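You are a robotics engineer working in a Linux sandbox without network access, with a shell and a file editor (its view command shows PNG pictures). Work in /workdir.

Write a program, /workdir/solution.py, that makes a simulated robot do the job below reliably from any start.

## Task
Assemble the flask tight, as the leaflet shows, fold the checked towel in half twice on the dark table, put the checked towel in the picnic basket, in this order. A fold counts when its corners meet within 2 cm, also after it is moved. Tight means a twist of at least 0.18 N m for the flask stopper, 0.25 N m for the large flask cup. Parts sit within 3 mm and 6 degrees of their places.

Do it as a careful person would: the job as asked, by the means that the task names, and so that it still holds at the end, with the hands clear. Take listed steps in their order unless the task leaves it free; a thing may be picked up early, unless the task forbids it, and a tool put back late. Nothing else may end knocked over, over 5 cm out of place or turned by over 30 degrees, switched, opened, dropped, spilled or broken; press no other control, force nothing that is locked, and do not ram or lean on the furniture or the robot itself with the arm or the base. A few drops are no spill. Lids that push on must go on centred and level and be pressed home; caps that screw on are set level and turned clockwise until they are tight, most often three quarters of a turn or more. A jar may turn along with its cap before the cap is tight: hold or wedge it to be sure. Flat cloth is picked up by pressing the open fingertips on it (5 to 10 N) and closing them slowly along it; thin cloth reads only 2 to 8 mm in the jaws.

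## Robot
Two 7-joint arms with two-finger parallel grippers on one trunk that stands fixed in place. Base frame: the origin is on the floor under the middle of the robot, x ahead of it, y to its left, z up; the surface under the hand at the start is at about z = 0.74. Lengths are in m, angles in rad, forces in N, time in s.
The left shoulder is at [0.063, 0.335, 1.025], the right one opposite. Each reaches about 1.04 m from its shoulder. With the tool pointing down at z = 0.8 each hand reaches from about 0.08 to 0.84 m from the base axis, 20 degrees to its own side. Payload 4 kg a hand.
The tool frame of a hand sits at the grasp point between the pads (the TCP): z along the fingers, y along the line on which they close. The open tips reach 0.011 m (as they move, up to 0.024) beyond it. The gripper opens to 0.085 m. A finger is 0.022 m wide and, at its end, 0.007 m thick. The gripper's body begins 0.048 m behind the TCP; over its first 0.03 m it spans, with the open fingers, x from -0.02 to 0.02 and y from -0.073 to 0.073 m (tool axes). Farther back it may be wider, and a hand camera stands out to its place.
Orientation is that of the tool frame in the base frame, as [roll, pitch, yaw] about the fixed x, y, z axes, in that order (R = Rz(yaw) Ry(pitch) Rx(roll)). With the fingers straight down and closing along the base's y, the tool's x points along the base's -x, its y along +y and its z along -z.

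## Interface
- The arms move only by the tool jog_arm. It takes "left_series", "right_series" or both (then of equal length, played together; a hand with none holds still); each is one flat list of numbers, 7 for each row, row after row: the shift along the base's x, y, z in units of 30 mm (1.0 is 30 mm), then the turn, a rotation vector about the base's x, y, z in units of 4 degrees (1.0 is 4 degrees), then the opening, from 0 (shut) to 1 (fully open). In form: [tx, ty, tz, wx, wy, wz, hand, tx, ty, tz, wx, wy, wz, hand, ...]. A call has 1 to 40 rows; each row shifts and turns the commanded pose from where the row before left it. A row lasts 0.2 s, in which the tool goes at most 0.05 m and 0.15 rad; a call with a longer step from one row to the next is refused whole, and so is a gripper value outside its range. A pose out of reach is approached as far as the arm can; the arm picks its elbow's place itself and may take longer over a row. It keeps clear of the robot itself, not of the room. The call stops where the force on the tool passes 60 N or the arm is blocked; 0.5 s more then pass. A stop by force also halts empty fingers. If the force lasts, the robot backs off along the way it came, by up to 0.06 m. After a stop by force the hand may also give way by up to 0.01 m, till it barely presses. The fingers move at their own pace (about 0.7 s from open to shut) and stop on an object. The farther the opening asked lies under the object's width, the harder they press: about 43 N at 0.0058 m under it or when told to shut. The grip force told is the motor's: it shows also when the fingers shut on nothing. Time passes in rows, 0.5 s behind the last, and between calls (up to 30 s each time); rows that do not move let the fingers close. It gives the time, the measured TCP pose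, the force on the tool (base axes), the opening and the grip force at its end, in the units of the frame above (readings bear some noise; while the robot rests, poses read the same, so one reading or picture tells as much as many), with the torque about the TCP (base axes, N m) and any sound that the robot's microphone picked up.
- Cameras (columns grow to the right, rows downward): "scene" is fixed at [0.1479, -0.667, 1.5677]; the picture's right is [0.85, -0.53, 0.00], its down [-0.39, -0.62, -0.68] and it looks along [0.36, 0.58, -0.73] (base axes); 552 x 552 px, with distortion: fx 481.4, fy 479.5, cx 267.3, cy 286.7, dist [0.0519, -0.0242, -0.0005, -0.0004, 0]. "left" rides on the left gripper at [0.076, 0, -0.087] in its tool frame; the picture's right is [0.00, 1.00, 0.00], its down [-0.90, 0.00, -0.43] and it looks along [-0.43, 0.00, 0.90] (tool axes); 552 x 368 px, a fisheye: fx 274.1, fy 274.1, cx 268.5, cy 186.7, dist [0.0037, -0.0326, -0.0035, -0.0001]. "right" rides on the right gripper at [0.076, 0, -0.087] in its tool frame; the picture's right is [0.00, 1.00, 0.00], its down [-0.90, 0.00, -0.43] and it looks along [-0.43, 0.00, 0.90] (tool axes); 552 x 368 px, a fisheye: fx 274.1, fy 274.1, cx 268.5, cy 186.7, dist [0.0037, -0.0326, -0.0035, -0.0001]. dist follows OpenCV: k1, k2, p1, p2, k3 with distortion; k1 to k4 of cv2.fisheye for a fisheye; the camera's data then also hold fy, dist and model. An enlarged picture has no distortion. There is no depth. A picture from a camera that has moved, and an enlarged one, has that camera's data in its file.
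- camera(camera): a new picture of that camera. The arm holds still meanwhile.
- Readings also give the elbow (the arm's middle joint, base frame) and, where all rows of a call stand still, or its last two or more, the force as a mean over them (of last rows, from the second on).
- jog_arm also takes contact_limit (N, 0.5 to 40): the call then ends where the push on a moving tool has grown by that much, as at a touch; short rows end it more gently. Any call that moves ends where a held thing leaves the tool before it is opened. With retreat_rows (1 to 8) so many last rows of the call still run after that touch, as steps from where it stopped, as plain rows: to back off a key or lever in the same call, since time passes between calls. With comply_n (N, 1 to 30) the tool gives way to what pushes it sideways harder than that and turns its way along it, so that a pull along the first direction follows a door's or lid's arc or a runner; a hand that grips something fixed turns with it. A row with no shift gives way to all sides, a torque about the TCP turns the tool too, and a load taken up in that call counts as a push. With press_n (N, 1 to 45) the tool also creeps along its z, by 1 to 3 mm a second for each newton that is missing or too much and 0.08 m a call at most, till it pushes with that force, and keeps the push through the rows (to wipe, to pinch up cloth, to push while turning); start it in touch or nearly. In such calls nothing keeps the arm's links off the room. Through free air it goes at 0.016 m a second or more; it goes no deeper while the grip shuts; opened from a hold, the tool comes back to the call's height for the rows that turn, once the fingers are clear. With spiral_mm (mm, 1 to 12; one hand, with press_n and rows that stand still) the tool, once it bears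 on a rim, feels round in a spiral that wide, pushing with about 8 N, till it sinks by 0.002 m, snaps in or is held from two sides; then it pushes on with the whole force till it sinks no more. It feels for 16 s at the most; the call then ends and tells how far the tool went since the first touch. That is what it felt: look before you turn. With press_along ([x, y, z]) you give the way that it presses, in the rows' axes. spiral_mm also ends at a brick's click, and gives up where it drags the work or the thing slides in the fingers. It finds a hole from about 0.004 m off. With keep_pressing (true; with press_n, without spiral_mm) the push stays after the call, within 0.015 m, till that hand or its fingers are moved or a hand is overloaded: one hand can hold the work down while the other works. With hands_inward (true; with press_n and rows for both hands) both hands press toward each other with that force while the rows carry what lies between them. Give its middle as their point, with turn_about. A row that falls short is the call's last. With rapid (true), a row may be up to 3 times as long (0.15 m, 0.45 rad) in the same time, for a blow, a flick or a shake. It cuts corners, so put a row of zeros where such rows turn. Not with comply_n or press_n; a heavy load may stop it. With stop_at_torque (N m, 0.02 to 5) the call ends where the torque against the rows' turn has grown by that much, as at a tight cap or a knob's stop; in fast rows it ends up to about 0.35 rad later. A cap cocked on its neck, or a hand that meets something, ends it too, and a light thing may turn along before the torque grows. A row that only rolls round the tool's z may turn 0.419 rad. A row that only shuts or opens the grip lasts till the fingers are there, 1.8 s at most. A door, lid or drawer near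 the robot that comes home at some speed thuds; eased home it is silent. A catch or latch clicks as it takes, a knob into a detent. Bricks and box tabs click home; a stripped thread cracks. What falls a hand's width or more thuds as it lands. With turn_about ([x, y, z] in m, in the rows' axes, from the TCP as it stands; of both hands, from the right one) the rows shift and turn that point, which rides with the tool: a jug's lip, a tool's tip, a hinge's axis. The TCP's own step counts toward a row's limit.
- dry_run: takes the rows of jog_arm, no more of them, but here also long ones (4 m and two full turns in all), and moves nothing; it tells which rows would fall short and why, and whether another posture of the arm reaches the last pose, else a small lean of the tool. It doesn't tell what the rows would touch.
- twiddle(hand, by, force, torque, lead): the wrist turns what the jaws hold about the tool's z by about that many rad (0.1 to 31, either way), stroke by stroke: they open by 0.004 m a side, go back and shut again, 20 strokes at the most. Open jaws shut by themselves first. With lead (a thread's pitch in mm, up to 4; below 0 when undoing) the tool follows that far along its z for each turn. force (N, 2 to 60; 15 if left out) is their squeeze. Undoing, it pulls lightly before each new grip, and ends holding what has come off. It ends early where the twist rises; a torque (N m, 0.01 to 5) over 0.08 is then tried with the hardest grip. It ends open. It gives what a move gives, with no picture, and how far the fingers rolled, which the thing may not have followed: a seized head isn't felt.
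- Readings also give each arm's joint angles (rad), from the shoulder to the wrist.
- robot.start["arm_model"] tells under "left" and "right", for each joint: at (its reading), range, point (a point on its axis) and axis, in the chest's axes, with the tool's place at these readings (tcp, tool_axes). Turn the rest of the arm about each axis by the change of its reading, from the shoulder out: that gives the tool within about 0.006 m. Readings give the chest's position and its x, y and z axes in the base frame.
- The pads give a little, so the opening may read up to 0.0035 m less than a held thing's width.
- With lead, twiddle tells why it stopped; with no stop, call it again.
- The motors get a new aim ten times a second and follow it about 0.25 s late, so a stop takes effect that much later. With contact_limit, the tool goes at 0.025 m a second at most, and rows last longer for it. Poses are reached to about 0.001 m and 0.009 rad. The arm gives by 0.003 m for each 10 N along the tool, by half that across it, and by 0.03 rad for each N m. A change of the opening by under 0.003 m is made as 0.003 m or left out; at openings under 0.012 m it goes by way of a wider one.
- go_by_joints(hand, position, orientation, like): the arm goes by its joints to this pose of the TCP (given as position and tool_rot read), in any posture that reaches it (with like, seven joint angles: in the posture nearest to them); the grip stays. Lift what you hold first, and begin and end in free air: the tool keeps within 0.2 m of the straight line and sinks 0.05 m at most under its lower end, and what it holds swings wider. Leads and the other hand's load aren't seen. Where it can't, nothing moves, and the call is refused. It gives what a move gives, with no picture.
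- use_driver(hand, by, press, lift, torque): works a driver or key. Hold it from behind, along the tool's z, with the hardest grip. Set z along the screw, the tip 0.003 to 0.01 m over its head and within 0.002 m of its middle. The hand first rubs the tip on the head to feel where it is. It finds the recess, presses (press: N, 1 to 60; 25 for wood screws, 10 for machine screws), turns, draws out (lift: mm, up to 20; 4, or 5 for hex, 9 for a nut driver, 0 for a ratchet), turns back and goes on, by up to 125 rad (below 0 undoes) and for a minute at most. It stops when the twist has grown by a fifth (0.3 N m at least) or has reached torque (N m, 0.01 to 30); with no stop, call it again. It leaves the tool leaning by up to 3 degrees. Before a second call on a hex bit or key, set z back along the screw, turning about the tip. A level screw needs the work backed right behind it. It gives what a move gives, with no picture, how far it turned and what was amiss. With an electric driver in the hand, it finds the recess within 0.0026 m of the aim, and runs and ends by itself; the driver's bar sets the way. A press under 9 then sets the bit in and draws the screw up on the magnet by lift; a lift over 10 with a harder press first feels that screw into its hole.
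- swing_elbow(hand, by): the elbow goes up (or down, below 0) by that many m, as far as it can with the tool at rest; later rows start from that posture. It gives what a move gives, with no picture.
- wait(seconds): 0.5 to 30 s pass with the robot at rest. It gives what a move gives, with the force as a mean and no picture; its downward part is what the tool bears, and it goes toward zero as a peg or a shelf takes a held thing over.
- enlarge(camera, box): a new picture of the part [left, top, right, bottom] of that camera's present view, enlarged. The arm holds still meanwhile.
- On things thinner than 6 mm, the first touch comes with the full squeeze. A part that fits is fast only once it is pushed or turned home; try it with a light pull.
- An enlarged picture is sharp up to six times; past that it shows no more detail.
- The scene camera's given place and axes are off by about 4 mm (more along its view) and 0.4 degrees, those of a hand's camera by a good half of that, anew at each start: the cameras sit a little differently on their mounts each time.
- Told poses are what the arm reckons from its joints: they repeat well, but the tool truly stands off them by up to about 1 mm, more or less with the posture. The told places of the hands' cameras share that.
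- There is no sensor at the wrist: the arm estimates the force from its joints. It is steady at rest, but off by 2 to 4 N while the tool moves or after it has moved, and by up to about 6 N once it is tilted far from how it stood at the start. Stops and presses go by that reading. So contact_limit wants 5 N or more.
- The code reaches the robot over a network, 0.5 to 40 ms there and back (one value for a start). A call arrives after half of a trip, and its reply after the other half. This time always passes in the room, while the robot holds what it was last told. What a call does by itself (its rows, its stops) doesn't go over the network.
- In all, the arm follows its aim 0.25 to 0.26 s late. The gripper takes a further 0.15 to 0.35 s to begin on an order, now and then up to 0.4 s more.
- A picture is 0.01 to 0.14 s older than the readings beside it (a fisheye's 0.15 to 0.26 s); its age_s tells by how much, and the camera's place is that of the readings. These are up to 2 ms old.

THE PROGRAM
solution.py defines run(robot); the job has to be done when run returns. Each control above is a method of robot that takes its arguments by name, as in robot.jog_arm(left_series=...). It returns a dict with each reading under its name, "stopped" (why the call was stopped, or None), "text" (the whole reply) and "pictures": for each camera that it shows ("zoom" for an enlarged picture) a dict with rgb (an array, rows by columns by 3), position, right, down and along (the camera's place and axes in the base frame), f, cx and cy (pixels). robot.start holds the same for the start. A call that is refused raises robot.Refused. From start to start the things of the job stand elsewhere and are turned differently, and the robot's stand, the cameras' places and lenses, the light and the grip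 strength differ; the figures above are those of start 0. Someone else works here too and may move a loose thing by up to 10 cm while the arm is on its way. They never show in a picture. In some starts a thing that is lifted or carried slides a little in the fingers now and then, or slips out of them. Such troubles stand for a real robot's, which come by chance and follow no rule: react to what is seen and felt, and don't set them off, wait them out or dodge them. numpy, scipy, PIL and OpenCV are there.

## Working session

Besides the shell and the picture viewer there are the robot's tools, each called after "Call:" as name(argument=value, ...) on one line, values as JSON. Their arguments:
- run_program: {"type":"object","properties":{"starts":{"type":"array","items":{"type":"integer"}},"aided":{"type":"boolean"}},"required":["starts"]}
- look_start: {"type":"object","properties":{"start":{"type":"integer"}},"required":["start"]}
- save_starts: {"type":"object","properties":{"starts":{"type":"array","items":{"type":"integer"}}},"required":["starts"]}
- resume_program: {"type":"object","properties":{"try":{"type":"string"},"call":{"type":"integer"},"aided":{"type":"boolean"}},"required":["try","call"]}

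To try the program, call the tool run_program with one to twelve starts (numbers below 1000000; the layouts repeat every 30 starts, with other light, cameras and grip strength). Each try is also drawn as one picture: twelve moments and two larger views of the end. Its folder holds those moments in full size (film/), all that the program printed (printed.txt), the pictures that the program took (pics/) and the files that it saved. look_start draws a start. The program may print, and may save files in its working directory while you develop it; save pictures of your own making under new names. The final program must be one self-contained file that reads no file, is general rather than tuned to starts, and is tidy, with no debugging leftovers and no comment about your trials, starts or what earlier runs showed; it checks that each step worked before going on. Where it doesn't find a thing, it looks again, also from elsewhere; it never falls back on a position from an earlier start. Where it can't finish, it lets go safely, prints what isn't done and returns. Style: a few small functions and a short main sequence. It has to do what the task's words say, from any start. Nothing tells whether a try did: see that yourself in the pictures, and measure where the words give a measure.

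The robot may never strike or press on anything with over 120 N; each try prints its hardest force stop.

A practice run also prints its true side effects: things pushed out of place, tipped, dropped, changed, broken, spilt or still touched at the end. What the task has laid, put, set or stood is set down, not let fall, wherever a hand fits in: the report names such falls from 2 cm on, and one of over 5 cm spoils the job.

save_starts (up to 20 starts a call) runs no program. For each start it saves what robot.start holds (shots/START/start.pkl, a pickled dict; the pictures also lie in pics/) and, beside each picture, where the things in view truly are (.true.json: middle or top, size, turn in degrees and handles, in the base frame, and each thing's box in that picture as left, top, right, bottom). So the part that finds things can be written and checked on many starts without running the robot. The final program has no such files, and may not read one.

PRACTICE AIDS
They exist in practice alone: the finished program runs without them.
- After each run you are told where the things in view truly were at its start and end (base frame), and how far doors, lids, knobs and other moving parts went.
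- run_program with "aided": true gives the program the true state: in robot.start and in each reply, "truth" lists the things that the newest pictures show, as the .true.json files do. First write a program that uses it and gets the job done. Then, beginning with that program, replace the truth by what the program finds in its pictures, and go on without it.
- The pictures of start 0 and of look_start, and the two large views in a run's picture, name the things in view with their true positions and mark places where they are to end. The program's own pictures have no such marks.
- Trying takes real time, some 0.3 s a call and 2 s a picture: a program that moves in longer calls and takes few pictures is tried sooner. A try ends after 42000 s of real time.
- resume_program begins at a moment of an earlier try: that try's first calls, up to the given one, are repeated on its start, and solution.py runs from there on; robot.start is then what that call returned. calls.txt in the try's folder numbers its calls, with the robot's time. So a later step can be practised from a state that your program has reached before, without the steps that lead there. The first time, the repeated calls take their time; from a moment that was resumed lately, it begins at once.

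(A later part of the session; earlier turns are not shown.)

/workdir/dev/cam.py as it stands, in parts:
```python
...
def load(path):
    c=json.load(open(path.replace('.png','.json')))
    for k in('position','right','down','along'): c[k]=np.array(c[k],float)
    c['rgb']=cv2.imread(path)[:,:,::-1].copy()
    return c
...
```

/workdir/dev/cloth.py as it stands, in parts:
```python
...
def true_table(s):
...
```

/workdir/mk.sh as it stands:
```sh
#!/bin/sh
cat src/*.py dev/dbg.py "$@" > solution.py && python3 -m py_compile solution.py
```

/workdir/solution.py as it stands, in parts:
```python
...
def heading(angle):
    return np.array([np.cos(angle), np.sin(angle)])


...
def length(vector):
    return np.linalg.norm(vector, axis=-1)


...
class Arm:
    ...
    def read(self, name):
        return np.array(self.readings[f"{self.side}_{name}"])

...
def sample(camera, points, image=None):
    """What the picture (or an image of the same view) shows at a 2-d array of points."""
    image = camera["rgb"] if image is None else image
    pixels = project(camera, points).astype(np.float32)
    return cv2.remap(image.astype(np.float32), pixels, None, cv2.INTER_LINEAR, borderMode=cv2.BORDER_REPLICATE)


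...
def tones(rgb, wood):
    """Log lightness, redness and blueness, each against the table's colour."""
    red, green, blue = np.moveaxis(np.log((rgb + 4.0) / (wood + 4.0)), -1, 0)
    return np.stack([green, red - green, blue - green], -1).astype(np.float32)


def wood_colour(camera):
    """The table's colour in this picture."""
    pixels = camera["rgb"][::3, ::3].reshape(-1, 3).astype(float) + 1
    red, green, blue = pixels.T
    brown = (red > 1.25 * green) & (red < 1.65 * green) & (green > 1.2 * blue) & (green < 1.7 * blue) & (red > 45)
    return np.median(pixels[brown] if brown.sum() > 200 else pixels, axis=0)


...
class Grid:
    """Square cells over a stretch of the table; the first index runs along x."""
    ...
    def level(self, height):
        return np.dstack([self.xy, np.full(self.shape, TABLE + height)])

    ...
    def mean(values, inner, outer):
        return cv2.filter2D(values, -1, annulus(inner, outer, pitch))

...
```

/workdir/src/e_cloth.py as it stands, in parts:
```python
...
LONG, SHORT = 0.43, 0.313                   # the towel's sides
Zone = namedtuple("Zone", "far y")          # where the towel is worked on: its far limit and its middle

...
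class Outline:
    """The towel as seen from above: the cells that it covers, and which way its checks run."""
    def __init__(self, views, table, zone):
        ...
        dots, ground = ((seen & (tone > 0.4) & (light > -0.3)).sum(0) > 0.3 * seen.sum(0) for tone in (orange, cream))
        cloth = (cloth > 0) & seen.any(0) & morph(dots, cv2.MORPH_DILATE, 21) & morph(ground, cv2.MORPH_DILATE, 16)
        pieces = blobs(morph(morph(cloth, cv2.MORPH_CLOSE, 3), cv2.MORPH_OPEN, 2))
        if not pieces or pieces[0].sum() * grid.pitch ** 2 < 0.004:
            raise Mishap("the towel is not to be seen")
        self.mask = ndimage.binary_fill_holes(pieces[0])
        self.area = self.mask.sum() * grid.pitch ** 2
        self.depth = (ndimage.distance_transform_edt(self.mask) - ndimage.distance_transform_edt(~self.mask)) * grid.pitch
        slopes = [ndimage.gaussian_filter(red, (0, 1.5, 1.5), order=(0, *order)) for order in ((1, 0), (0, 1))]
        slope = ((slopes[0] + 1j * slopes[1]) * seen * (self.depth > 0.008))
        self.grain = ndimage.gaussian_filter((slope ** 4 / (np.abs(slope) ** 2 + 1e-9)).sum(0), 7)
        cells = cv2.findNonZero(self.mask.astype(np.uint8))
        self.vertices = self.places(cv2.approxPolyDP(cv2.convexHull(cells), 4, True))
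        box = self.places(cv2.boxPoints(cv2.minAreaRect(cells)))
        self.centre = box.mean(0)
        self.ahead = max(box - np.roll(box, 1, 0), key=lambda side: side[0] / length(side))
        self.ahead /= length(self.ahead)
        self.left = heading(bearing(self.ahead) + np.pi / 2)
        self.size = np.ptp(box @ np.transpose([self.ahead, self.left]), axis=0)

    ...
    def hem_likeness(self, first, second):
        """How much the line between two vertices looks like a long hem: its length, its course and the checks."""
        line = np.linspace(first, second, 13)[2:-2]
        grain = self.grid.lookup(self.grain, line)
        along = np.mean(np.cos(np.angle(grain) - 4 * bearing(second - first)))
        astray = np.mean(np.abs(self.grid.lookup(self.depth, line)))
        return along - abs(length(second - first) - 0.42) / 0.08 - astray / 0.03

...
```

```bash
cd /workdir; cat dev/cloth.py dev/x9.py dev/dbg.py
```

```text
import time as _t, pickle
T0=_t.time()
def tw(a,tag=''):
    t=tru(a,'checked towel')
    if t is None: log(tag,'no truth'); return None
    c=np.array(t['own_corners']); log(tag,'t',a.readings['clock'],'real',round(_t.time()-T0),str(np.round((c-[0,0,TABLE])*1000).astype(int).tolist()).replace(' ',''),'open',t['lies_open'],{k:v for k,v in t.items() if k not in('centre','own_corners','lies_open','top_z')} or ''); return c
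def scene(a,tag=''):
    a.call('camera',camera='scene'); return tw(a,tag)
def arms_of(robot):
    R=dict(robot.start); return Arm(robot,'left',R),Arm(robot,'right',R)
def which(a):
    a.call('camera',camera='scene'); b=tru(a,'picnic basket')['top']
    return min(LAYOUTS,key=lambda s:length(np.array(LAYOUTS[s]['basket'][:2])-b[:2]))
def true_table(s):
    Y=LAYOUTS[s]; cx,cy=Y['table']; t=Table.__new__(Table); t.grid=g=Grid((0.1,-1.1),(1.05,0.95),0.005); x,y=np.moveaxis(g.xy,-1,0)
    t.front,t.back=cx-0.25,cx+0.25; t.top=(abs(x-cx)<0.25)&(abs(y-cy)<1)
    t.tall=(x>Y['leaf'][0]-0.0725)&(abs(y-Y['leaf'][1])<0.21)|(x>cx+0.08)&(y>cy+0.2)
    b=Y['basket']; t.clutter=t.tall|(abs(x-b[0])<0.16)&(abs(y-b[1])<0.125)|(y>cy+0.11)
    t.to_tall,t.to_clutter=t.distances(t.tall),t.distances(t.clutter); t.things={}
    depth=Y['leaf'][0]-0.0725-t.front
    zone=Zone(t.front+min(depth,0.357),float(np.clip(0,b[1]+0.125+0.26,cy+0.11-0.3)))
    return t,zone
def prelude(arms):
    """set the loose parts down along the back of the table, by their true places"""
    s=which(arms[0]); Y=LAYOUTS[s]; cx,cy=Y['table']; table,zone=true_table(s); log('layout',s,Y['table'],zone)
    play({a:a.line([0.42,a.aim[1],1.15]) for a in arms})
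    for a in arms: a.swing(*rest_pose(a))
    byname={p.name:p for p in (FLASK,*PARTS)}; gone=set()
    def update():
        for n,p in byname.items():
            t=tru(arms[0],n)
            if t and n not in gone: table.things[n]=Thing(np.array(t['centre'][:2]),p)
    for n,xy in Y['parts'].items(): table.things[n]=Thing(np.array(xy),byname[n])
    arms[0].call('camera',camera='scene'); update()
    global locate
    def locate(arm,table,name):
        arm.picture(); update(); return table.things[name].xy
    inside=lambda xy:(xy[...,0]<table.front+0.38)&(xy[...,1]<zone.y+0.4)
    for k in range(14):
        todo=[n for n,t in table.things.items() if inside(t.xy)]
        if not todo: break
        n=min(todo,key=lambda n:-table.things[n].xy[1]-0.3*(n==FLASK.name))
        xy=table.grid.xy[::2,::2].reshape(-1,2); xy=xy[~inside(xy)&(table.grid.lookup(table.to_clutter,xy)>0.03)&(xy[:,0]<table.back-0.03)&(xy[:,0]>table.front+0.03)&(table.apart(xy,[n])>0.068)]
        xy=xy[np.argsort(-xy[:,0]-0.3*xy[:,1])]
        try: move(arms,table,n,xy)
        except Failure as f:
            log('prelude',f)
            for a in arms:
                if a.load: a.go(at([table.front-0.06,a.aim[1]],0.2),(0,0,0)); let_go(a)
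            if not isinstance(f,Mishap): table.things.pop(n,None); gone.add(n)
            else: arms[0].picture(); update()
    for a in arms: rest(a,table)
    log('prelude done',arms[0].readings['clock'],round(_t.time()-T0),{n:t.xy for n,t in table.things.items()})
    return s,table,zone
PK=[]
def keep(v,tag,c=None):
    im=np.ascontiguousarray(v['rgb'][...,::-1]); s=300/max(im.shape[:2]); im=cv2.resize(im,None,fx=s,fy=s,interpolation=cv2.INTER_AREA); o=np.zeros((300,300,3),np.uint8); o[:im.shape[0],:im.shape[1]]=im
    if c is not None:
        for k,q in enumerate(project(v,c)*s):
            if np.all(np.abs(q)<1000): cv2.circle(o,(int(q[0]),int(q[1])),4,(255,0,0),1); cv2.putText(o,str(k),(int(q[0])+5,int(q[1])),0,0.45,(255,0,0),1)
    cv2.putText(o,tag,(3,14),0,0.5,(0,255,0),1); PK.append(o)
    t=PK+[o*0]*(-len(PK)%4); cv2.imwrite('peek.png',np.vstack([np.hstack(t[i:i+4]) for i in range(0,len(t),4)]))
def corners(a):
    t=tru(a,'checked towel'); return None if t is None else np.array(t['own_corners'])
def peek(a,tag,p=None,r=0.045):
    v=a.close_up(tips_of(a) if p is None else p,r); keep(v,tag+' '+a.side[0],corners(a))
def peek_scene(a,tag,p,r=0.3):
    cam=a.call('camera',camera='scene')['pictures']['scene']; c=corners(a); q=project(cam,p); w=r*cam['f']/length(p-cam['position'])
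    v=a.call('enlarge',camera='scene',box=[int(x) for x in np.clip([q[0]-w,q[1]-w,q[0]+w,q[1]+w],0,552)])['pictures']['zoom']; keep(v,tag,c)

V={}; N=[0]
def rel(arms,tag): return scene(list(arms)[0],'   '+tag)
def st(arms,tag): arms=list(arms); log('   ',tag,arms[0].readings['clock'],*[f"| {a.side[0]} {np.round(1000*(tips_of(a)-[0,0,TABLE])).astype(int)} att {np.round(a.attitude,1)} op {1000*a.opening:.1f} F {float(a.read('finger_force')):.0f}" for a in arms])
def draw(views,o,c=None):
    g=o.grid; P=g.level(0.003); im=np.where((g.xy[...,1]>o.centre[1])[...,None],sample(views[0],P),sample(views[1],P))[...,::-1].astype(np.uint8)
    im[o.mask&~morph(o.mask,cv2.MORPH_ERODE,1)]=(0,255,0); im=im[::-1,::-1].copy(); px=lambda p:tuple(int(v) for v in (np.array(g.shape)-1-(p[:2]-g.low)/g.pitch)[::-1])
    for p in o.vertices: cv2.circle(im,px(p),2,(0,0,255),-1)
    for k,p in enumerate([] if c is None else c): cv2.circle(im,px(p),3,(255,0,0),1); cv2.putText(im,str(k),(px(p)[0]+5,px(p)[1]),0,0.4,(255,0,0),1)
    m=int(np.clip(px(o.centre)[0],150,im.shape[1]-150)); return im[20:240,m-150:m+150].copy()
def record(arms,views,table,zone,o):
    c=corners(arms[1]); tw(arms[1],'SIGHT %d size %s area %.3f miss %s'%(N[0],np.round(o.size*1000),o.area/LONG/SHORT,[round(1000*o.missing(a,b)) for a in (-1,1) for b in (1,-1)]))
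    pickle.dump((views,c,V.get('layout'),tuple(zone)),open('sight%d.pkl'%N[0],'wb')); cv2.imwrite('sight%d.png'%N[0],draw(views,o,c)); N[0]+=1
def resumed(robot):
    arms=arms_of(robot); s=which(arms[0]); table,zone=true_table(s); V['layout']=s; return arms,s,table,zone
def gaps(a):
    c=scene(a,'RESULT'); d=c[:,None]-c; log('   max gap xy %.0f xyz %.0f'%(1000*length(d[...,:2]).max(),1000*length(d).max()),'pairs',[round(1000*length(c[i]-c[j])) for i,j in((0,3),(1,2),(0,1),(3,2))])
def run(robot):
    arms,s,table,zone=resumed(robot); L,R=arms; b=LAYOUTS[s]['basket']
    try:
        o=spread_out(arms,table,zone)
        fold_lengthwise(arms,table,zone,o); o=see_towel(arms,table,zone); gaps(L)
        fold_across(arms,table,zone,o); o=see_towel(arms,table,zone); gaps(L); peek(R,'fold2',at(o.centre,0),0.15); peek_scene(L,'fold2',at(o.centre,0),0.18)
        pack(arms,table,o,(np.array(b[:2]),np.radians(b[2]+90))); rest(R,table); gaps(L); peek_scene(L,'end',at(b[:2],0),0.2)
    except Failure as f: log('FAILED',f)


import json, time
np.set_printoptions(precision=4, suppress=True, linewidth=200)
def log(*a):
    with open('log.txt','a') as f: print(*[round(float(v),4) if isinstance(v,(float,np.floating)) else v for v in a],file=f)
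def show(a,tag):
    L=a.readings; h=a.side
    log(f'  {tag} {h[0]} t',L['clock'],np.round(a.position,4),np.round(a.attitude,2),'F',L[h+'_ft_force'],'T',L[h+'_ft_torque'],'op',L[h+'_opening'],L[h+'_finger_force'])
    for l in L['text'].split('\n'):
        if not l.startswith(('clock','left_','right_','chest','left joints','right joints')): log('      >',l[:200])
def tru(a,n):
    for t in a.readings.get('truth',[]):
        if t['name']==n: return {k:v for k,v in t.items() if k not in('name','size','box','corners')}
_call=Arm.call
def _logged(self,control,**k):
    r=_call(self,control,**k)
    if control in('jog_arm','go_by_joints') and (r['stopped'] or 'out of reach' in r['text']) and 'contact_limit' not in k:
        log('   !!',r['clock'],r['stopped'],[l[:160] for l in r['text'].split('\n') if not l.startswith(('clock','left_','right_','chest','left joints','right joints'))][:3])
    return r
Arm.call=_logged
```

```bash
cd /workdir; cat src/c_table.py src/d_flask.py
```

```text
# ---------------------------------------------------------------- the table

Thing = namedtuple("Thing", "xy part")


class Table:
    """What stands where: the top's edges, leaflets, low clutter, and loose things as upright cylinders."""

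    def __init__(self, views):
        self.grid = grid = Grid((0.1, -1.1), (1.05, 0.95), 0.005)
        points, x = grid.level(0), grid.xy[..., 0]
        seen = np.array([in_view(view, points) for view in views])
        light, red, blue = np.moveaxis([tones(sample(view, points), wood_colour(view)) for view in views], -1, 0)
        wood = seen & (np.abs(light + 0.05) < 0.45) & (np.abs(red + 0.04) < 0.11) & (np.abs(blue - 0.04) < 0.12)
        grey = seen & (red < -0.17) & (blue > 0.12)
        self.bare = morph(wood.sum(0) > 0.25 * seen.sum(0), cv2.MORPH_OPEN, 1)
        top = blobs(morph(self.bare, cv2.MORPH_OPEN, 3))[0]
        self.front, self.back = np.percentile(x[top], [0.2, 99.8])
        self.top = hull(blobs(morph(self.bare, cv2.MORPH_OPEN, 1))[0])
        paper = (grey.sum(0) > 0.5 * seen.sum(0)) & ~self.bare & (x > self.front) & (x < self.back - 0.01)
        self.tall = np.zeros(grid.shape, bool)
        for sheet in blobs(morph(morph(paper, cv2.MORPH_CLOSE, 1), cv2.MORPH_OPEN, 3)):
            if sheet.sum() > 150 and x[sheet].max() > self.back - 0.1 and x[sheet].min() > self.front + 0.15:
                self.tall |= hull(sheet)
        self.clutter = morph(~self.bare & (x > self.front + 0.02), cv2.MORPH_OPEN, 1) | self.tall
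        self.to_tall, self.to_clutter = self.distances(self.tall), self.distances(self.clutter)
        self.things = {}

    def distances(self, mask):
        return ndimage.distance_transform_edt(~mask) * self.grid.pitch

    def wipe(self, xy, radius):
        """Strike a loose thing's own traces from the clutter."""
        away = length(self.grid.xy - xy)
        labels, _ = ndimage.label(self.clutter)
        for label in set(labels[away < radius]) - {0}:
            trace = labels == label
            self.clutter &= ~(trace if away[trace].max() < radius + 0.06 else away < radius + 0.01)
        self.to_clutter = self.distances(self.clutter | self.tall)

    def holds(self, xy):
        """Whether a thing could stand at these places."""
        return (self.grid.lookup(self.top, xy) & (xy[..., 0] > self.front + 0.01) & (xy[..., 0] < self.back - 0.01)
                & (self.grid.lookup(self.to_tall, xy) > 0.01))

    def apart(self, xy, but=()):
        """How far these places lie from the nearest loose thing's middle."""
        return np.min([np.ones(np.shape(xy)[:-1])] + [length(xy - thing.xy) for name, thing in self.things.items()
                                                      if name not in but], 0)

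    def room(self, centres, radii, but=(), slack=0):
        """The least gap between these balls and everything that stands on the table, give or take the slack."""
        xy, height = centres[..., :2], centres[..., 2] - TABLE
        foot = xy - np.multiply.outer(height.clip(0, 0.29), [0.24, 0])        # leaflets lean back
        sides = [(self.grid.lookup(self.to_tall, foot), 0.29), (self.back + 0.03 - xy[..., 0], 9),
                 (self.grid.lookup(self.to_clutter, xy) - slack, 0.075)]
        sides += [(length(xy - thing.xy) - thing.part.radius - slack, thing.part.height)
                  for name, thing in self.things.items() if name not in but]
        gaps = [np.hypot(np.maximum(across, 0), np.maximum(height - top, 0)) for across, top in sides]
        return (np.min(gaps, 0) - radii).min(-1)

    def spots(self, name, near, apart):
        """Free places for a loose thing, best first: so far from the others, and near this place."""
        xy = self.grid.xy[::3, ::3].reshape(-1, 2)
        xy = xy[(xy[:, 0] > self.front + 0.055) & (self.grid.lookup(self.to_clutter, xy) > 0.055)]
        gap = self.apart(xy, [name])
        order = np.argsort(0.1 * length(xy - near) - np.minimum(gap, apart))
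        return xy[order][gap[order] > 0.07]


def hand_balls(position, attitude, width, load=None):
    """Balls that cover the hand and its load."""
    pad = width / 2
    paired = [(0, pad + 0.004, 0.008, 0.012), (0, pad + 0.012, -0.018, 0.015), (0, 0.052, -0.058, 0.022),
              (0.076, 0.02, -0.1, 0.03)]
    balls = paired + [(x, -y, z, radius) for x, y, z, radius in paired]
    balls = np.array(balls + [(0, 0, -z, 0.045) for z in (0.1, 0.15, 0.2, 0.25, 0.31)])
    centres, radii = position + balls[:, :3] @ tool_axes(attitude).T, balls[:, 3]
    if load:
        radius = load.part.radius
        centres, radii = np.vstack([centres, position - UP * (load.hang - radius / 2)]), np.append(radii, radius)
    return centres, radii


def hand_room(table, poses, width, load=None, but=(), slack=0):
    return min(table.room(*hand_balls(*pose, width, load), but, slack) for pose in poses)


def draw_in(arm, position, attitude):
    """The place nearest to this one, at its height, that the arm reaches in this attitude."""
    outward = np.append(heading(bearing(position - 0.31 * tool_axes(attitude)[:, 2] - arm.shoulder)), 0)
    for shift in sorted(np.arange(-0.3, 0.15, 0.01), key=abs):
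        if arm.reaches(position + shift * outward, attitude, 0.008):
            return position + shift * outward
    return position


def travel(arm, table, position, attitude, pause=0):
    """Go up, across and down to a pose, high enough to clear everything on the way even if it was shifted."""
    routes = []
    for height in np.arange(max(arm.aim[2], position[2]) - TABLE, 0.5, 0.03):
        over_start = draw_in(arm, at(arm.aim, height), arm.attitude)
        over_end = draw_in(arm, at(position, height), attitude)
        across = arm.line(over_end, attitude, 0.035, start=(over_start, arm.attitude))
        across = [(over_start, arm.attitude)] + [(draw_in(arm, *pose), pose[1]) for pose in across]
        room = hand_room(table, across, arm.width, arm.load, slack=0.1)
        routes.append((min(room, 0.02) - 0.001 * height, across + [(position, attitude)]))
        if room > 0.02:
            break
    poses = []
    for pose in max(routes, key=lambda route: route[0])[1]:
        poses += arm.line(*pose, step=0.045, start=poses[-1] if poses else None)
    if not play({arm: poses + poses[-1:] * pause}):
        raise Mishap(f"the {arm.side} arm was stopped on its way")


def best_attitude(arm, table, poses_of, width, pitches=(0,), but=()):
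    """(room, attitude) in which the arm reaches all positions of poses_of(attitude) with the most room."""
    choices = []
    for pitch in pitches:
        for yaw in np.arange(-3.6, 3.6, 0.15):
            attitude = np.array([yaw, pitch, 0])
            poses = [(position, attitude) for position in poses_of(attitude)]
            if all(arm.reaches(*pose) for pose in poses):
                room = hand_room(table, poses, width, but=but)
                twist = abs(yaw - bearing(poses[0][0] - arm.shoulder))
                choices.append((min(room, 0.025) - 0.002 * twist - 0.03 * abs(pitch), room, attitude))
    return max(choices, key=lambda choice: choice[0])[1:] if choices else (-1, None)


def rest_pose(arm):
    return np.array([0.42, 1.45 * arm.shoulder[1], 1.12]), np.array([0, 0.1, 0])


def rest(arm, table):
    """Park the arm high up on its own side, with its elbow up."""
    if length(arm.aim - rest_pose(arm)[0]) > 0.001:
        travel(arm, table, *rest_pose(arm))
    if abs(arm.read("joint angles")[2]) > 0.6:
        arm.swing(*rest_pose(arm))


def survey(arms):
    """Hand pictures of the whole table, in a far row and a near row."""
    play({arm: arm.line([0.42, arm.aim[1], 1.15]) for arm in arms})
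    for arm in arms:
        arm.swing(*rest_pose(arm))
    views = []
    for x, pitch, order in [(0.58, 0.445, 1), (0.46, -0.15, -1)]:
        for sideways in [(0.6, -0.2), (0.4, -0.4), (0.2, -0.6), (0.0, -0.75)][::order]:
            paths = {arm: arm.line([x, y, 1.08], (0, pitch, 0)) for arm, y in zip(arms, sideways)}
            play({arm: poses + poses[-1:] * 2 for arm, poses in paths.items()})
            views += [arm.picture() for arm in arms]
    for index, arm in enumerate(arms):
        arm.wood = np.median([wood_colour(view) for view in views[index::2]], 0)
    return views


# ---------------------------------------------------------------- finding and carrying parts

Load = namedtuple("Load", "part hang")      # hang: the TCP's height above the part's foot
LEANS = (0, 0.2, 0.35, 0.5, 0.65)           # pitches that take a hand beyond its upright reach


def lens_over(point, attitude, distance=0.187):
    """Where the TCP stands when the hand camera is straight above this point."""
    return point + distance * UP - tool_axes(attitude) @ LENS


def measure(arm, thing):
    """The exact middle of a thing's top face, seen from above, or None if it isn't about there."""
    part, top = thing.part, at(thing.xy, thing.part.height)
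    picture = arm.close_up(top, part.rim + 0.016)
    centre, contrast = fit_rims(picture, top, rims_of(part), 0.009)
    face = sample(picture, (centre + max((part.hole + part.rim) / 2, part.rim - 0.003) * SPOKES)[None])
    unlike = np.percentile(stray(tones(face, arm.wood), part), 80)
    log("measure", part.name, part.height, (centre - top)[:2], "c", contrast / len(rims_of(part)), "u", unlike, np.median(tones(face, arm.wood)[0], 0))
    if contrast < 0.25 * len(rims_of(part)) or unlike > 0.6:
        return None
    return (centre - arm.axes @ arm.lens_error)[:2]


def look_around(arm, table, thing, spread):
    """Likely places of a thing, from three new pictures around where it was."""
    views = []
    for sideways in (-spread, 0, spread):
        target = at(thing.xy + [0, sideways], 0)
        attitude = np.array([bearing(target - arm.shoulder), 0.2, 0])
        travel(arm, table, draw_in(arm, lens_over(target, attitude, 0.44), attitude), attitude, pause=3)
        views.append(arm.picture())
    return candidates(thing.part, views, lambda xy: table.holds(xy) & (table.apart(xy, [thing.part.name]) > 0.03))


def locate(arm, table, name):
    """Look straight down on a thing and note where it stands; search for it if it isn't there."""
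    last = table.things[name]
    for spread in (0, 0.08, 0.25, 0.45):
        for xy in look_around(arm, table, last, spread)[:2] if spread else [last.xy]:
            table.things[name] = thing = last._replace(xy=xy)
            top = at(xy, thing.part.height)
            room, attitude = best_attitude(arm, table, lambda pose: [lens_over(top, pose)], arm.width, LEANS)
            if room > 0:
                travel(arm, table, lens_over(top, attitude), attitude, pause=3)
                xy = measure(arm, thing)
                if xy is not None:
                    table.things[name] = thing._replace(xy=xy)
                    return xy
        table.things[name] = last
    raise Failure(f"the {name} is nowhere to be seen")


def calibrate(arm, table):
    """Find the hand camera's sideways error by looking at the flask from three sides."""
    top = at(locate(arm, table, FLASK.name), FLASK.height)
    equations, sightings = [], []
    for turn in (-1.4, 0, 1.4):
        attitude = np.array([bearing(top - arm.shoulder) + turn, 0, 0])
        travel(arm, table, lens_over(top, attitude), attitude, pause=3)
        sightings.append(measure(arm, table.things[FLASK.name]))
        equations.append(np.hstack([np.eye(2), arm.axes[:2, :2]]))
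    if any(sighting is None for sighting in sightings):
        raise Mishap("the flask went out of sight")
    solution, residue = np.linalg.lstsq(np.vstack(equations), np.hstack(sightings), rcond=None)[:2]
    log("calibrate", solution, np.sqrt(residue))
    if residue[0] > 0.001 ** 2:
        raise Mishap("the sightings of the flask disagree")
    arm.lens_error += np.append(solution[2:], 0)


def grasp_point(thing, attitude):
    """Where the TCP stands to hold a thing by its top."""
    part = thing.part
    tips = at(thing.xy, max(part.height - part.hold, 0.002 + 0.011 * np.sin(attitude[1])))
    return tips - tip_reach(2 * part.waist) * tool_axes(attitude)[:, 2]


def open_width(part):
    return min(2 * part.waist + 0.022, JAWS)


def grasp_attitude(arm, table, thing, pitches=(0,)):
    """The best attitude in which the arm can take or leave a thing, or None."""
    def poses_of(attitude):
        return [grasp_point(thing, attitude) + lift * UP for lift in (0, 0.05)]

    room, attitude = best_attitude(arm, table, poses_of, open_width(thing.part), pitches, [thing.part.name])
    return attitude if room > 0.004 else None


def holds(arm):
    return abs(arm.opening - 2 * arm.load.part.waist) < 0.004


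def pick(arm, table, name, attitude):
    """Take a thing that was just located, and lift it off the table."""
    thing = table.things[name]
    grasp = grasp_point(thing, attitude)
    arm.width = open_width(thing.part)
    travel(arm, table, grasp + (thing.part.hold + 0.012) * UP, attitude)
    if not arm.go(grasp + 0.001 * UP, contact_limit=9):
        raise Mishap(f"the fingers met something beside the {name}")
    arm.settle(grasp, attitude)
    arm.grip(2 * thing.part.waist - 0.007)
    arm.load = Load(thing.part, grasp[2] - TABLE)
    show(arm, "picked " + name)
    if not holds(arm):
        raise Mishap(f"the fingers missed the {name}")


def let_go(arm):
    """Open the fingers and draw them up off the load."""
    part, arm.load = arm.load.part, None
    arm.grip(min(2 * part.waist + 0.016, JAWS))
    arm.go(arm.aim + (part.hold + 0.01) * UP)


def put_down(arm, table, spots):
    """Stand the load on the first of these places that the arm can get to."""
    part, hang = arm.load
    for xy in spots:
        attitude = grasp_attitude(arm, table, Thing(xy, part), [arm.attitude[1]])
        if attitude is not None:
            stand = grasp_point(Thing(xy, part), attitude)
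            travel(arm, table, stand + 0.025 * UP, attitude)
            arm.go(stand - 0.003 * UP, contact_limit=6)
            table.things[part.name] = Thing(xy, part)
            return let_go(arm)
    raise Failure(f"there is no room for the {part.name}")


def move(arms, table, name, spots):
    """Carry a thing to one of these places, with the first arm that can take it."""
    for arm, other in (arms, arms[::-1]):
        if grasp_attitude(arm, table, table.things[name], LEANS) is not None:
            rest(other, table)
            locate(arm, table, name)
            attitude = grasp_attitude(arm, table, table.things[name], LEANS)
            if attitude is None:
                raise Mishap(f"the {name} got out of reach")
            pick(arm, table, name, attitude)
            del table.things[name]
            return put_down(arm, table, spots)
    raise Failure(f"neither hand can take the {name}")


def recover(arms, table):
    """After a mishap: stand a held part on the table, and get the hands clear."""
    for arm in arms:
        if arm.load and holds(arm):
            table.things.pop(arm.load.part.name, None)
            put_down(arm, table, table.spots(arm.load.part.name, arm.aim[:2], 0.11))
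        elif arm.load:
            table.things[arm.load.part.name] = Thing(arm.position[:2], arm.load.part)
            let_go(arm)


def persist(arms, table, step, *arguments):
    """Do a step, starting it anew after each mishap."""
    for _ in range(5):
        try:
            return step(arms, table, *arguments)
        except Mishap as mishap:
            print(f"{mishap}; trying again")
            log("MISHAP", mishap); show(arms[0], "mishap"); show(arms[1], "mishap")
            recover(arms, table)
    raise Failure(f"{step.__name__} kept going wrong")


# ---------------------------------------------------------------- assembling the flask

def workable(arms, table, xy):
    """Whether the first arm can build on a flask here while the second holds it from the side."""
    builder, holder = (length(xy - arm.shoulder[:2]) for arm in arms)
    return ((0.36 < builder) & (builder < 0.6) & (0.73 < holder) & (holder < 0.97)
            & (table.grid.lookup(table.to_tall, xy) > 0.15) & (xy[..., 0] > table.front + 0.035))


def work_spots(arms, table):
    spots = table.spots(FLASK.name, table.things[FLASK.name].xy, 0.12)
    return spots[workable(arms, table, spots)]


def share_roles(arms, table):
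    """(builder, holder): the arm that can take more of the parts builds."""
    def merit(pair):
        within = sum(grasp_attitude(pair[0], table, table.things[part.name]) is not None for part in PARTS)
        return len(work_spots(pair, table)) > 0, within

    return max((arms, arms[::-1]), key=merit)


def set_up(arms, table):
    """Stand the flask where both arms can work on it, and calibrate the builder's camera there."""
    xy = table.things[FLASK.name].xy
    if not workable(arms, table, xy) or table.apart(xy, [FLASK.name]) < 0.1:
        move(arms, table, FLASK.name, work_spots(arms, table))
    rest(arms[1], table)
    calibrate(arms[0], table)


def in_hand(arm):
    """Where the top of the load sits in the fingers, as the hand camera sees it."""
    part, hang = arm.load
    arm.go(pause=1)
    top = arm.position + arm.axes[:, 2] * (hang - part.height)
    centre, contrast = fit_rims(arm.close_up(top, part.rim + 0.012), top, rims_of(part), 0.009)
    log("in hand", arm.axes.T @ (centre - top), contrast, arm.opening)
    return arm.axes.T @ (centre - top)


def take(arms, table, part):
    """The builder takes a part with its fingers upright, once it stands where that can be done."""
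    builder = arms[0]
    if grasp_attitude(builder, table, table.things[part.name]) is None:
        spots = table.spots(part.name, table.things[FLASK.name].xy, 0.12)
        move(arms, table, part.name,
             (xy for xy in spots if grasp_attitude(builder, table, Thing(xy, part)) is not None))
    rest(arms[1], table)
    locate(builder, table, part.name)
    attitude = grasp_attitude(builder, table, table.things[part.name])
    if attitude is None:
        raise Mishap(f"the {part.name} got out of reach")
    pick(builder, table, part.name, attitude)
    del table.things[part.name]


def lower_onto(arm, xy, depth):
    """Lower the TCP over the flask, feeling for the way in if need be; True if it bears at that height."""
    for spiral in (0, 3):
        if spiral:
            arm.go(pause=2, press_n=8, spiral_mm=spiral)
            show(arm, "spiral")
            xy = arm.position[:2]
        touched = not arm.go(at(xy, depth - 0.006), contact_limit=7)
        show(arm, "down"); log("over seat", arm.position[2] - TABLE - depth)
        if arm.position[2] - TABLE < depth + 0.003:
            return touched
    return False


def hold_flask(holder, table, xy):
    """Take the flask by its sleeve from the side and press it to the table; returns the way back."""
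    def approach(turn):
        attitude = np.array([bearing(xy - holder.shoulder[:2]) + turn, 1.35, 0])
        back = -np.append(heading(attitude[0]), 0)
        return [(at(xy, height) + out * back, attitude) for out, height in ((0.2, 0.37), (0.1, 0.115), (0, 0.092))]

    ways = [way for way in map(approach, (0, 0.15, -0.15, 0.3, -0.3)) if all(holder.reaches(*pose) for pose in way)]
    if not ways:
        raise Failure("the second hand cannot reach the flask")
    way = max(ways, key=lambda way: min(hand_room(table, way, JAWS, but=[FLASK.name]), 0.015))
    holder.grip(JAWS)
    holder.swing(*way[0])
    holder.go(*way[1])
    holder.settle(*way[2])
    holder.grip(0)
    holder.go(pause=3, press_n=16, press_along=[0, 0, -1], keep_pressing=True)
    show(holder, "holding")
    return way[::-1]


def release_flask(holder, way):
    holder.go(holder.position + 0.0003 * UP)
    holder.grip(JAWS)
    for pose in way[1:]:
        holder.go(*pose)
    holder.swing(*rest_pose(holder))


def tighten(arm, part):
    """Screw the held part down till the twist rises, then firm it; True if it is tight at its seat."""
    start = arm.position[2]
    reply = arm.call("twiddle", hand=arm.side, by=24, force=20, torque=0.33, lead=3)
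    arm.resync()
    show(arm, "twiddle"); log("sank", start - arm.position[2], tru(arm, part.name))
    arm.width = arm.opening
    arm.go(attitude=[bearing(arm.aim - arm.shoulder) + 0.5, *arm.attitude[1:]])
    arm.grip(0)
    poses = arm.line(attitude=arm.attitude - [0.6, 0, 0], count=20)
    firm = not play({arm: poses}, stop_at_torque=0.33)
    show(arm, "firm")
    return firm or "twist at the wrist rose" in reply["text"]


def mount(arms, table, part):
    """Take a part and seat it on the flask."""
    builder, holder = arms
    take(arms, table, part)
    hang, gripped = builder.load.hang, in_hand(builder)
    xy = locate(builder, table, FLASK.name)
    flask = table.things[FLASK.name].part
    attitude = np.array([bearing(xy - builder.shoulder[:2]), 0, 0])
    travel(builder, table, at(xy, flask.height + hang + 0.025), attitude)
    builder.settle(at(xy, flask.height + hang + 0.004), attitude)
    if length(in_hand(builder) - gripped) > 0.0015 or not holds(builder):
        raise Mishap(f"the {part.name} slid in the fingers")
    if not lower_onto(builder, xy, max(part.seat + part.thread + hang, flask.height - PALM)):
        builder.go(at(builder.aim, flask.height + hang + 0.02))
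        raise Mishap(f"the {part.name} did not go on")
    if part is not SLEEVE:
        builder.go(pause=3, press_n=10)
        show(builder, "press")
    tight = True
    if part.thread:
        way = hold_flask(holder, table, builder.position[:2])
        tight = tighten(builder, part)
    let_go(builder)
    builder.go(at(builder.aim, max(flask.height, part.seat + part.height) + 0.04))
    if part.thread:
        release_flask(holder, way)
    if not tight:
        raise Failure(f"the {part.name} did not get tight")
    if part.seat + part.height > flask.height:
        crown = part._replace(name=FLASK.name, radius=FLASK.radius, height=part.seat + part.height)
        table.things[FLASK.name] = Thing(builder.position[:2], crown)


def assemble(arms, table, views):
    for part in (FLASK, *PARTS):
        places = candidates(part, views, table.holds)
        if not places:
            raise Failure(f"the {part.name} is nowhere to be seen")
        table.things[part.name] = Thing(places[0], part)
        table.wipe(places[0], part.radius)
    log({name: thing.xy for name, thing in table.things.items()})
    arms = share_roles(arms, table)
    log("builder", arms[0].side)
    persist(arms, table, set_up)
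    for part in PARTS:
        persist(arms, table, mount, part)
        log("mounted", part.name, arms[0].read("joint angles"))
    return arms
```

```bash
cd /workdir; ls runs; ls runs/022_start2; nproc; free -g; ls /tmp/*.py 2>/dev/null | tail -20
```

```text
002_start1
004_start0
005_start0
006_start0
007_start0
008_start2
008_start6
009_start2
009_start5
010_start2
011_start0
011_start1
011_start10
011_start13
011_start15
011_start19
011_start21
011_start22
011_start29
011_start3
011_start4
011_start8
012_start2
013_start2
014_start2
015_start2
016_start2
017_start0
017_start2
017_start21
017_start22
017_start29
017_start9
018_start2
019_start2
020_start2
021_start1
021_start16
021_start17
021_start18
021_start21
021_start28
022_start10
022_start13
022_start2
022_start21
022_start29
022_start5
023_start2
024_start2
025_start2
026_start2
027_start2
028_start2
029_start2
030_start2
calls.txt
film
film.png
log.txt
pics
printed.txt
sight0.pkl
sight0.png
sight1.pkl
sight1.png
sight2.pkl
sight2.png
sight3.pkl
sight3.png
solution.py
2
               total        used        free      shared  buff/cache   available
Mem:               3           0           3           0           0           3
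Swap:              0           0           0
/tmp/proj.py
```

```bash
cd /workdir; cat > /tmp/g1.py <<'EOF'
import pickle,sys,glob
exec(open('/workdir/solution.py').read())
ims=[]
for f in ['runs/022_start2/sight1.pkl','runs/022_start5/sight1.pkl','runs/022_start10/sight1.pkl']:
    views,c,front,near,y=pickle.load(open(f,'rb'))
    g=Grid((front-0.05,y-0.35),(front+0.42,y+0.35),0.002); P=g.level(0.003)
    v=views[0]; rgb=sample(v,P); t=tones(cv2.blur(rgb,(2,2)),wood_colour(v))
    row=[rgb[...,::-1].astype(np.uint8)]+[cv2.cvtColor(np.clip(128+t[...,k]*s,0,255).astype(np.uint8),cv2.COLOR_GRAY2BGR) for k,s in enumerate((130,250,250))]
    ims.append(np.hstack([r[::-1,::-1] for r in row]))
cv2.imwrite('/tmp/g1.png',np.vstack(ims))
EOF
python3 /tmp/g1.py
```

```text
(no output)
```

View /tmp/g1.png

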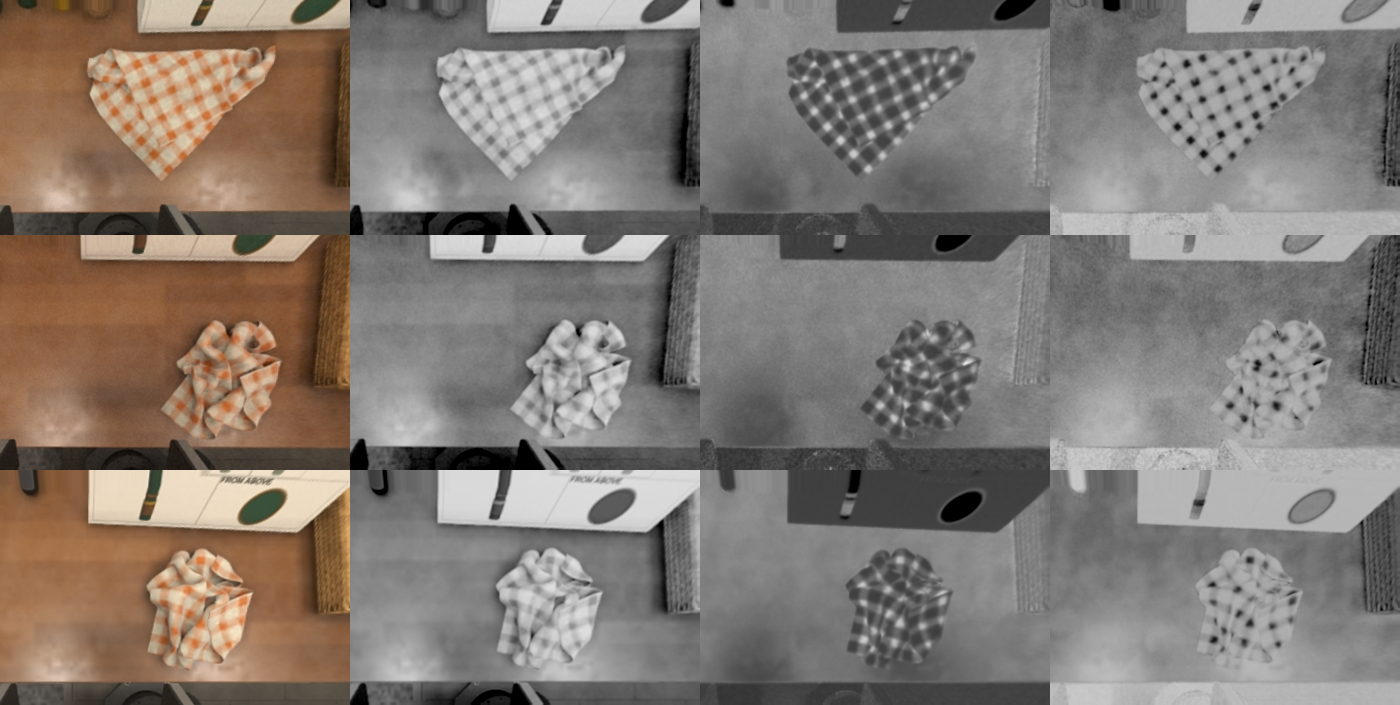

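```bash
cd /workdir; python3 - <<'EOF'
p='src/e_cloth.py'; s=open(p).read()
old=s[s.index("        slopes = [ndimage"):s.index("        cells = cv2.findNonZero")]
new='''        checks = (red * seen).sum(0) / seen.sum(0).clip(1)
        checks = (checks - checks[self.mask].mean()) * self.mask
        waves = {angle: np.exp(2j * np.pi / CHECK * grid.xy @ heading(angle)) for angle in np.arange(12) * np.pi / 12}
        self.grain = sum(np.exp(4j * angle) * np.abs(ndimage.gaussian_filter(checks * wave, 10)) ** 2
                         for angle, wave in waves.items())
'''
s=s.replace(old,new).replace("Zone = namedtuple","CHECK = 0.0391                              # the period of its checks\nZone = namedtuple")
open(p,'w').write(s)
EOF
./mk.sh dev/layouts.py dev/cloth.py dev/x9.py
cat > /tmp/g2.py <<'EOF'
import pickle,sys,glob,time
exec(open('/workdir/solution.py').read())
for st_ in (2,5,10,13,29):
  for f in sorted(glob.glob(f'runs/022_start{st_}/sight*.pkl')):
    views,c,front,near,y=pickle.load(open(f,'rb'))
    table,zone=true_table(st_); t=time.time()
    o=Outline(views,table,zone)
    pairs=[(a,b) for a in o.vertices for b in o.vertices if a[1]-b[1]>0.25*length(a-b)>0.04]
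    pairs.sort(key=lambda p:-o.hem_likeness(*p))
    nm=lambda p:(int(np.argmin(length(c[:,:2]-p))),int(1000*length(c[:,:2]-p).min()))
    print(f[5:],round(time.time()-t,2),[(nm(a),nm(b),round(length(a-b),2),round(o.hem_likeness(a,b),2)) for a,b in pairs[:3]])
EOF
python3 /tmp/g2.py
```

```text
022_start2/sight0.pkl 0.26 [((3, 7), (2, 92), np.float64(0.2), np.float64(-2.53)), ((3, 7), (1, 12), np.float64(0.24), np.float64(-2.97)), ((3, 29), (1, 12), np.float64(0.24), np.float64(-3.01))]
022_start2/sight1.pkl 0.25 [((0, 7), (1, 58), np.float64(0.27), np.float64(-1.14)), ((0, 7), (1, 17), np.float64(0.31), np.float64(-1.3)), ((3, 65), (1, 43), np.float64(0.32), np.float64(-1.34))]
022_start2/sight2.pkl 0.24 [((3, 3), (0, 12), np.float64(0.31), np.float64(-1.02)), ((3, 3), (0, 72), np.float64(0.25), np.float64(-1.39)), ((2, 145), (1, 38), np.float64(0.22), np.float64(-1.71))]
022_start2/sight3.pkl 0.24 [((3, 4), (2, 5), np.float64(0.42), np.float64(0.64)), ((0, 18), (1, 12), np.float64(0.42), np.float64(0.56)), ((0, 24), (1, 12), np.float64(0.43), np.float64(0.49))]
022_start5/sight0.pkl 0.23 [((3, 6), (1, 87), np.float64(0.18), np.float64(-2.39)), ((3, 42), (1, 87), np.float64(0.2), np.float64(-2.51)), ((3, 42), (1, 5), np.float64(0.24), np.float64(-2.57))]
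022_start5/sight1.pkl 0.24 [((3, 5), (1, 10), np.float64(0.24), np.float64(-2.41)), ((3, 5), (1, 20), np.float64(0.24), np.float64(-2.72)), ((3, 5), (2, 123), np.float64(0.19), np.float64(-3.04))]
022_start5/sight2.pkl 0.23 [((0, 13), (1, 17), np.float64(0.31), np.float64(-0.84)), ((3, 3), (1, 17), np.float64(0.42), np.float64(-1.21)), ((3, 12), (1, 17), np.float64(0.42), np.float64(-1.24))]
022_start5/sight3.pkl 0.25 [((0, 14), (1, 41), np.float64(0.31), np.float64(-0.71)), ((0, 14), (1, 13), np.float64(0.34), np.float64(-0.75)), ((3, 20), (1, 13), np.float64(0.42), np.float64(-1.08))]
022_start5/sight4.pkl 0.24 [((3, 7), (1, 61), np.float64(0.4), np.float64(-0.79)), ((3, 29), (1, 61), np.float64(0.41), np.float64(-0.83)), ((3, 29), (1, 15), np.float64(0.42), np.float64(-0.9))]
022_start10/sight0.pkl 0.23 [((1, 43), (2, 132), np.float64(0.18), np.float64(-2.58)), ((3, 5), (1, 47), np.float64(0.22), np.float64(-2.58)), ((3, 5), (1, 43), np.float64(0.23), np.float64(-2.74))]
022_start10/sight1.pkl 0.23 [((3, 5), (1, 52), np.float64(0.23), np.float64(-2.54)), ((1, 69), (2, 127), np.float64(0.26), np.float64(-2.71)), ((3, 5), (1, 69), np.float64(0.2), np.float64(-2.79))]
022_start10/sight2.pkl 0.24 [((3, 3), (2, 17), np.float64(0.43), np.float64(0.55)), ((3, 3), (2, 34), np.float64(0.44), np.float64(0.44)), ((3, 3), (2, 23), np.float64(0.4), np.float64(0.21))]
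022_start10/sight3.pkl 0.23 [((0, 19), (1, 10), np.float64(0.41), np.float64(0.47)), ((3, 34), (2, 141), np.float64(0.41), np.float64(0.44)), ((3, 34), (2, 133), np.float64(0.43), np.float64(0.32))]
022_start10/sight4.pkl 0.24 [((0, 26), (1, 11), np.float64(0.4), np.float64(0.32)), ((0, 23), (1, 11), np.float64(0.38), np.float64(0.29)), ((0, 23), (1, 35), np.float64(0.4), np.float64(0.12))]
022_start13/sight0.pkl 0.23 [((3, 55), (1, 54), np.float64(0.23), np.float64(-2.59)), ((3, 55), (0, 66), np.float64(0.18), np.float64(-2.91)), ((3, 98), (1, 31), np.float64(0.19), np.float64(-3.09))]
022_start13/sight1.pkl 0.24 [((3, 6), (2, 41), np.float64(0.41), np.float64(-0.25)), ((3, 38), (2, 41), np.float64(0.41), np.float64(-0.47)), ((3, 6), (2, 18), np.float64(0.39), np.float64(-0.63))]
022_start13/sight2.pkl 0.23 [((3, 18), (0, 37), np.float64(0.35), np.float64(-0.4)), ((3, 53), (0, 37), np.float64(0.36), np.float64(-0.6)), ((3, 18), (0, 105), np.float64(0.38), np.float64(-1.02))]
022_start13/sight3.pkl 0.23 [((3, 6), (0, 19), np.float64(0.3), np.float64(-0.83)), ((0, 65), (1, 28), np.float64(0.33), np.float64(-0.87)), ((0, 65), (1, 8), np.float64(0.32), np.float64(-0.92))]
022_start13/sight4.pkl 0.23 [((0, 13), (1, 6), np.float64(0.38), np.float64(-0.5)), ((0, 13), (1, 28), np.float64(0.39), np.float64(-0.74)), ((0, 76), (1, 6), np.float64(0.32), np.float64(-0.75))]
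022_start29/sight0.pkl 0.24 [((1, 89), (2, 78), np.float64(0.18), np.float64(-3.48)), ((2, 80), (1, 11), np.float64(0.16), np.float64(-3.86))]
022_start29/sight1.pkl 0.23 [((2, 94), (3, 4), np.float64(0.34), np.float64(-0.36)), ((1, 28), (0, 13), np.float64(0.35), np.float64(-0.36)), ((1, 28), (0, 83), np.float64(0.28), np.float64(-1.53))]
022_start29/sight2.pkl 0.23 [((3, 36), (0, 18), np.float64(0.26), np.float64(-1.93)), ((3, 36), (0, 97), np.float64(0.26), np.float64(-2.45)), ((3, 36), (0, 88), np.float64(0.27), np.float64(-2.48))]
022_start29/sight3.pkl 0.24 [((3, 9), (2, 115), np.float64(0.31), np.float64(-1.46)), ((3, 9), (0, 118), np.float64(0.3), np.float64(-1.51)), ((3, 55), (2, 115), np.float64(0.27), np.float64(-2.18))]
022_start29/sight4.pkl 0.24 [((3, 74), (0, 28), np.float64(0.3), np.float64(-0.87)), ((0, 28), (1, 34), np.float64(0.29), np.float64(-1.02)), ((2, 92), (1, 34), np.float64(0.33), np.float64(-1.1))]
```

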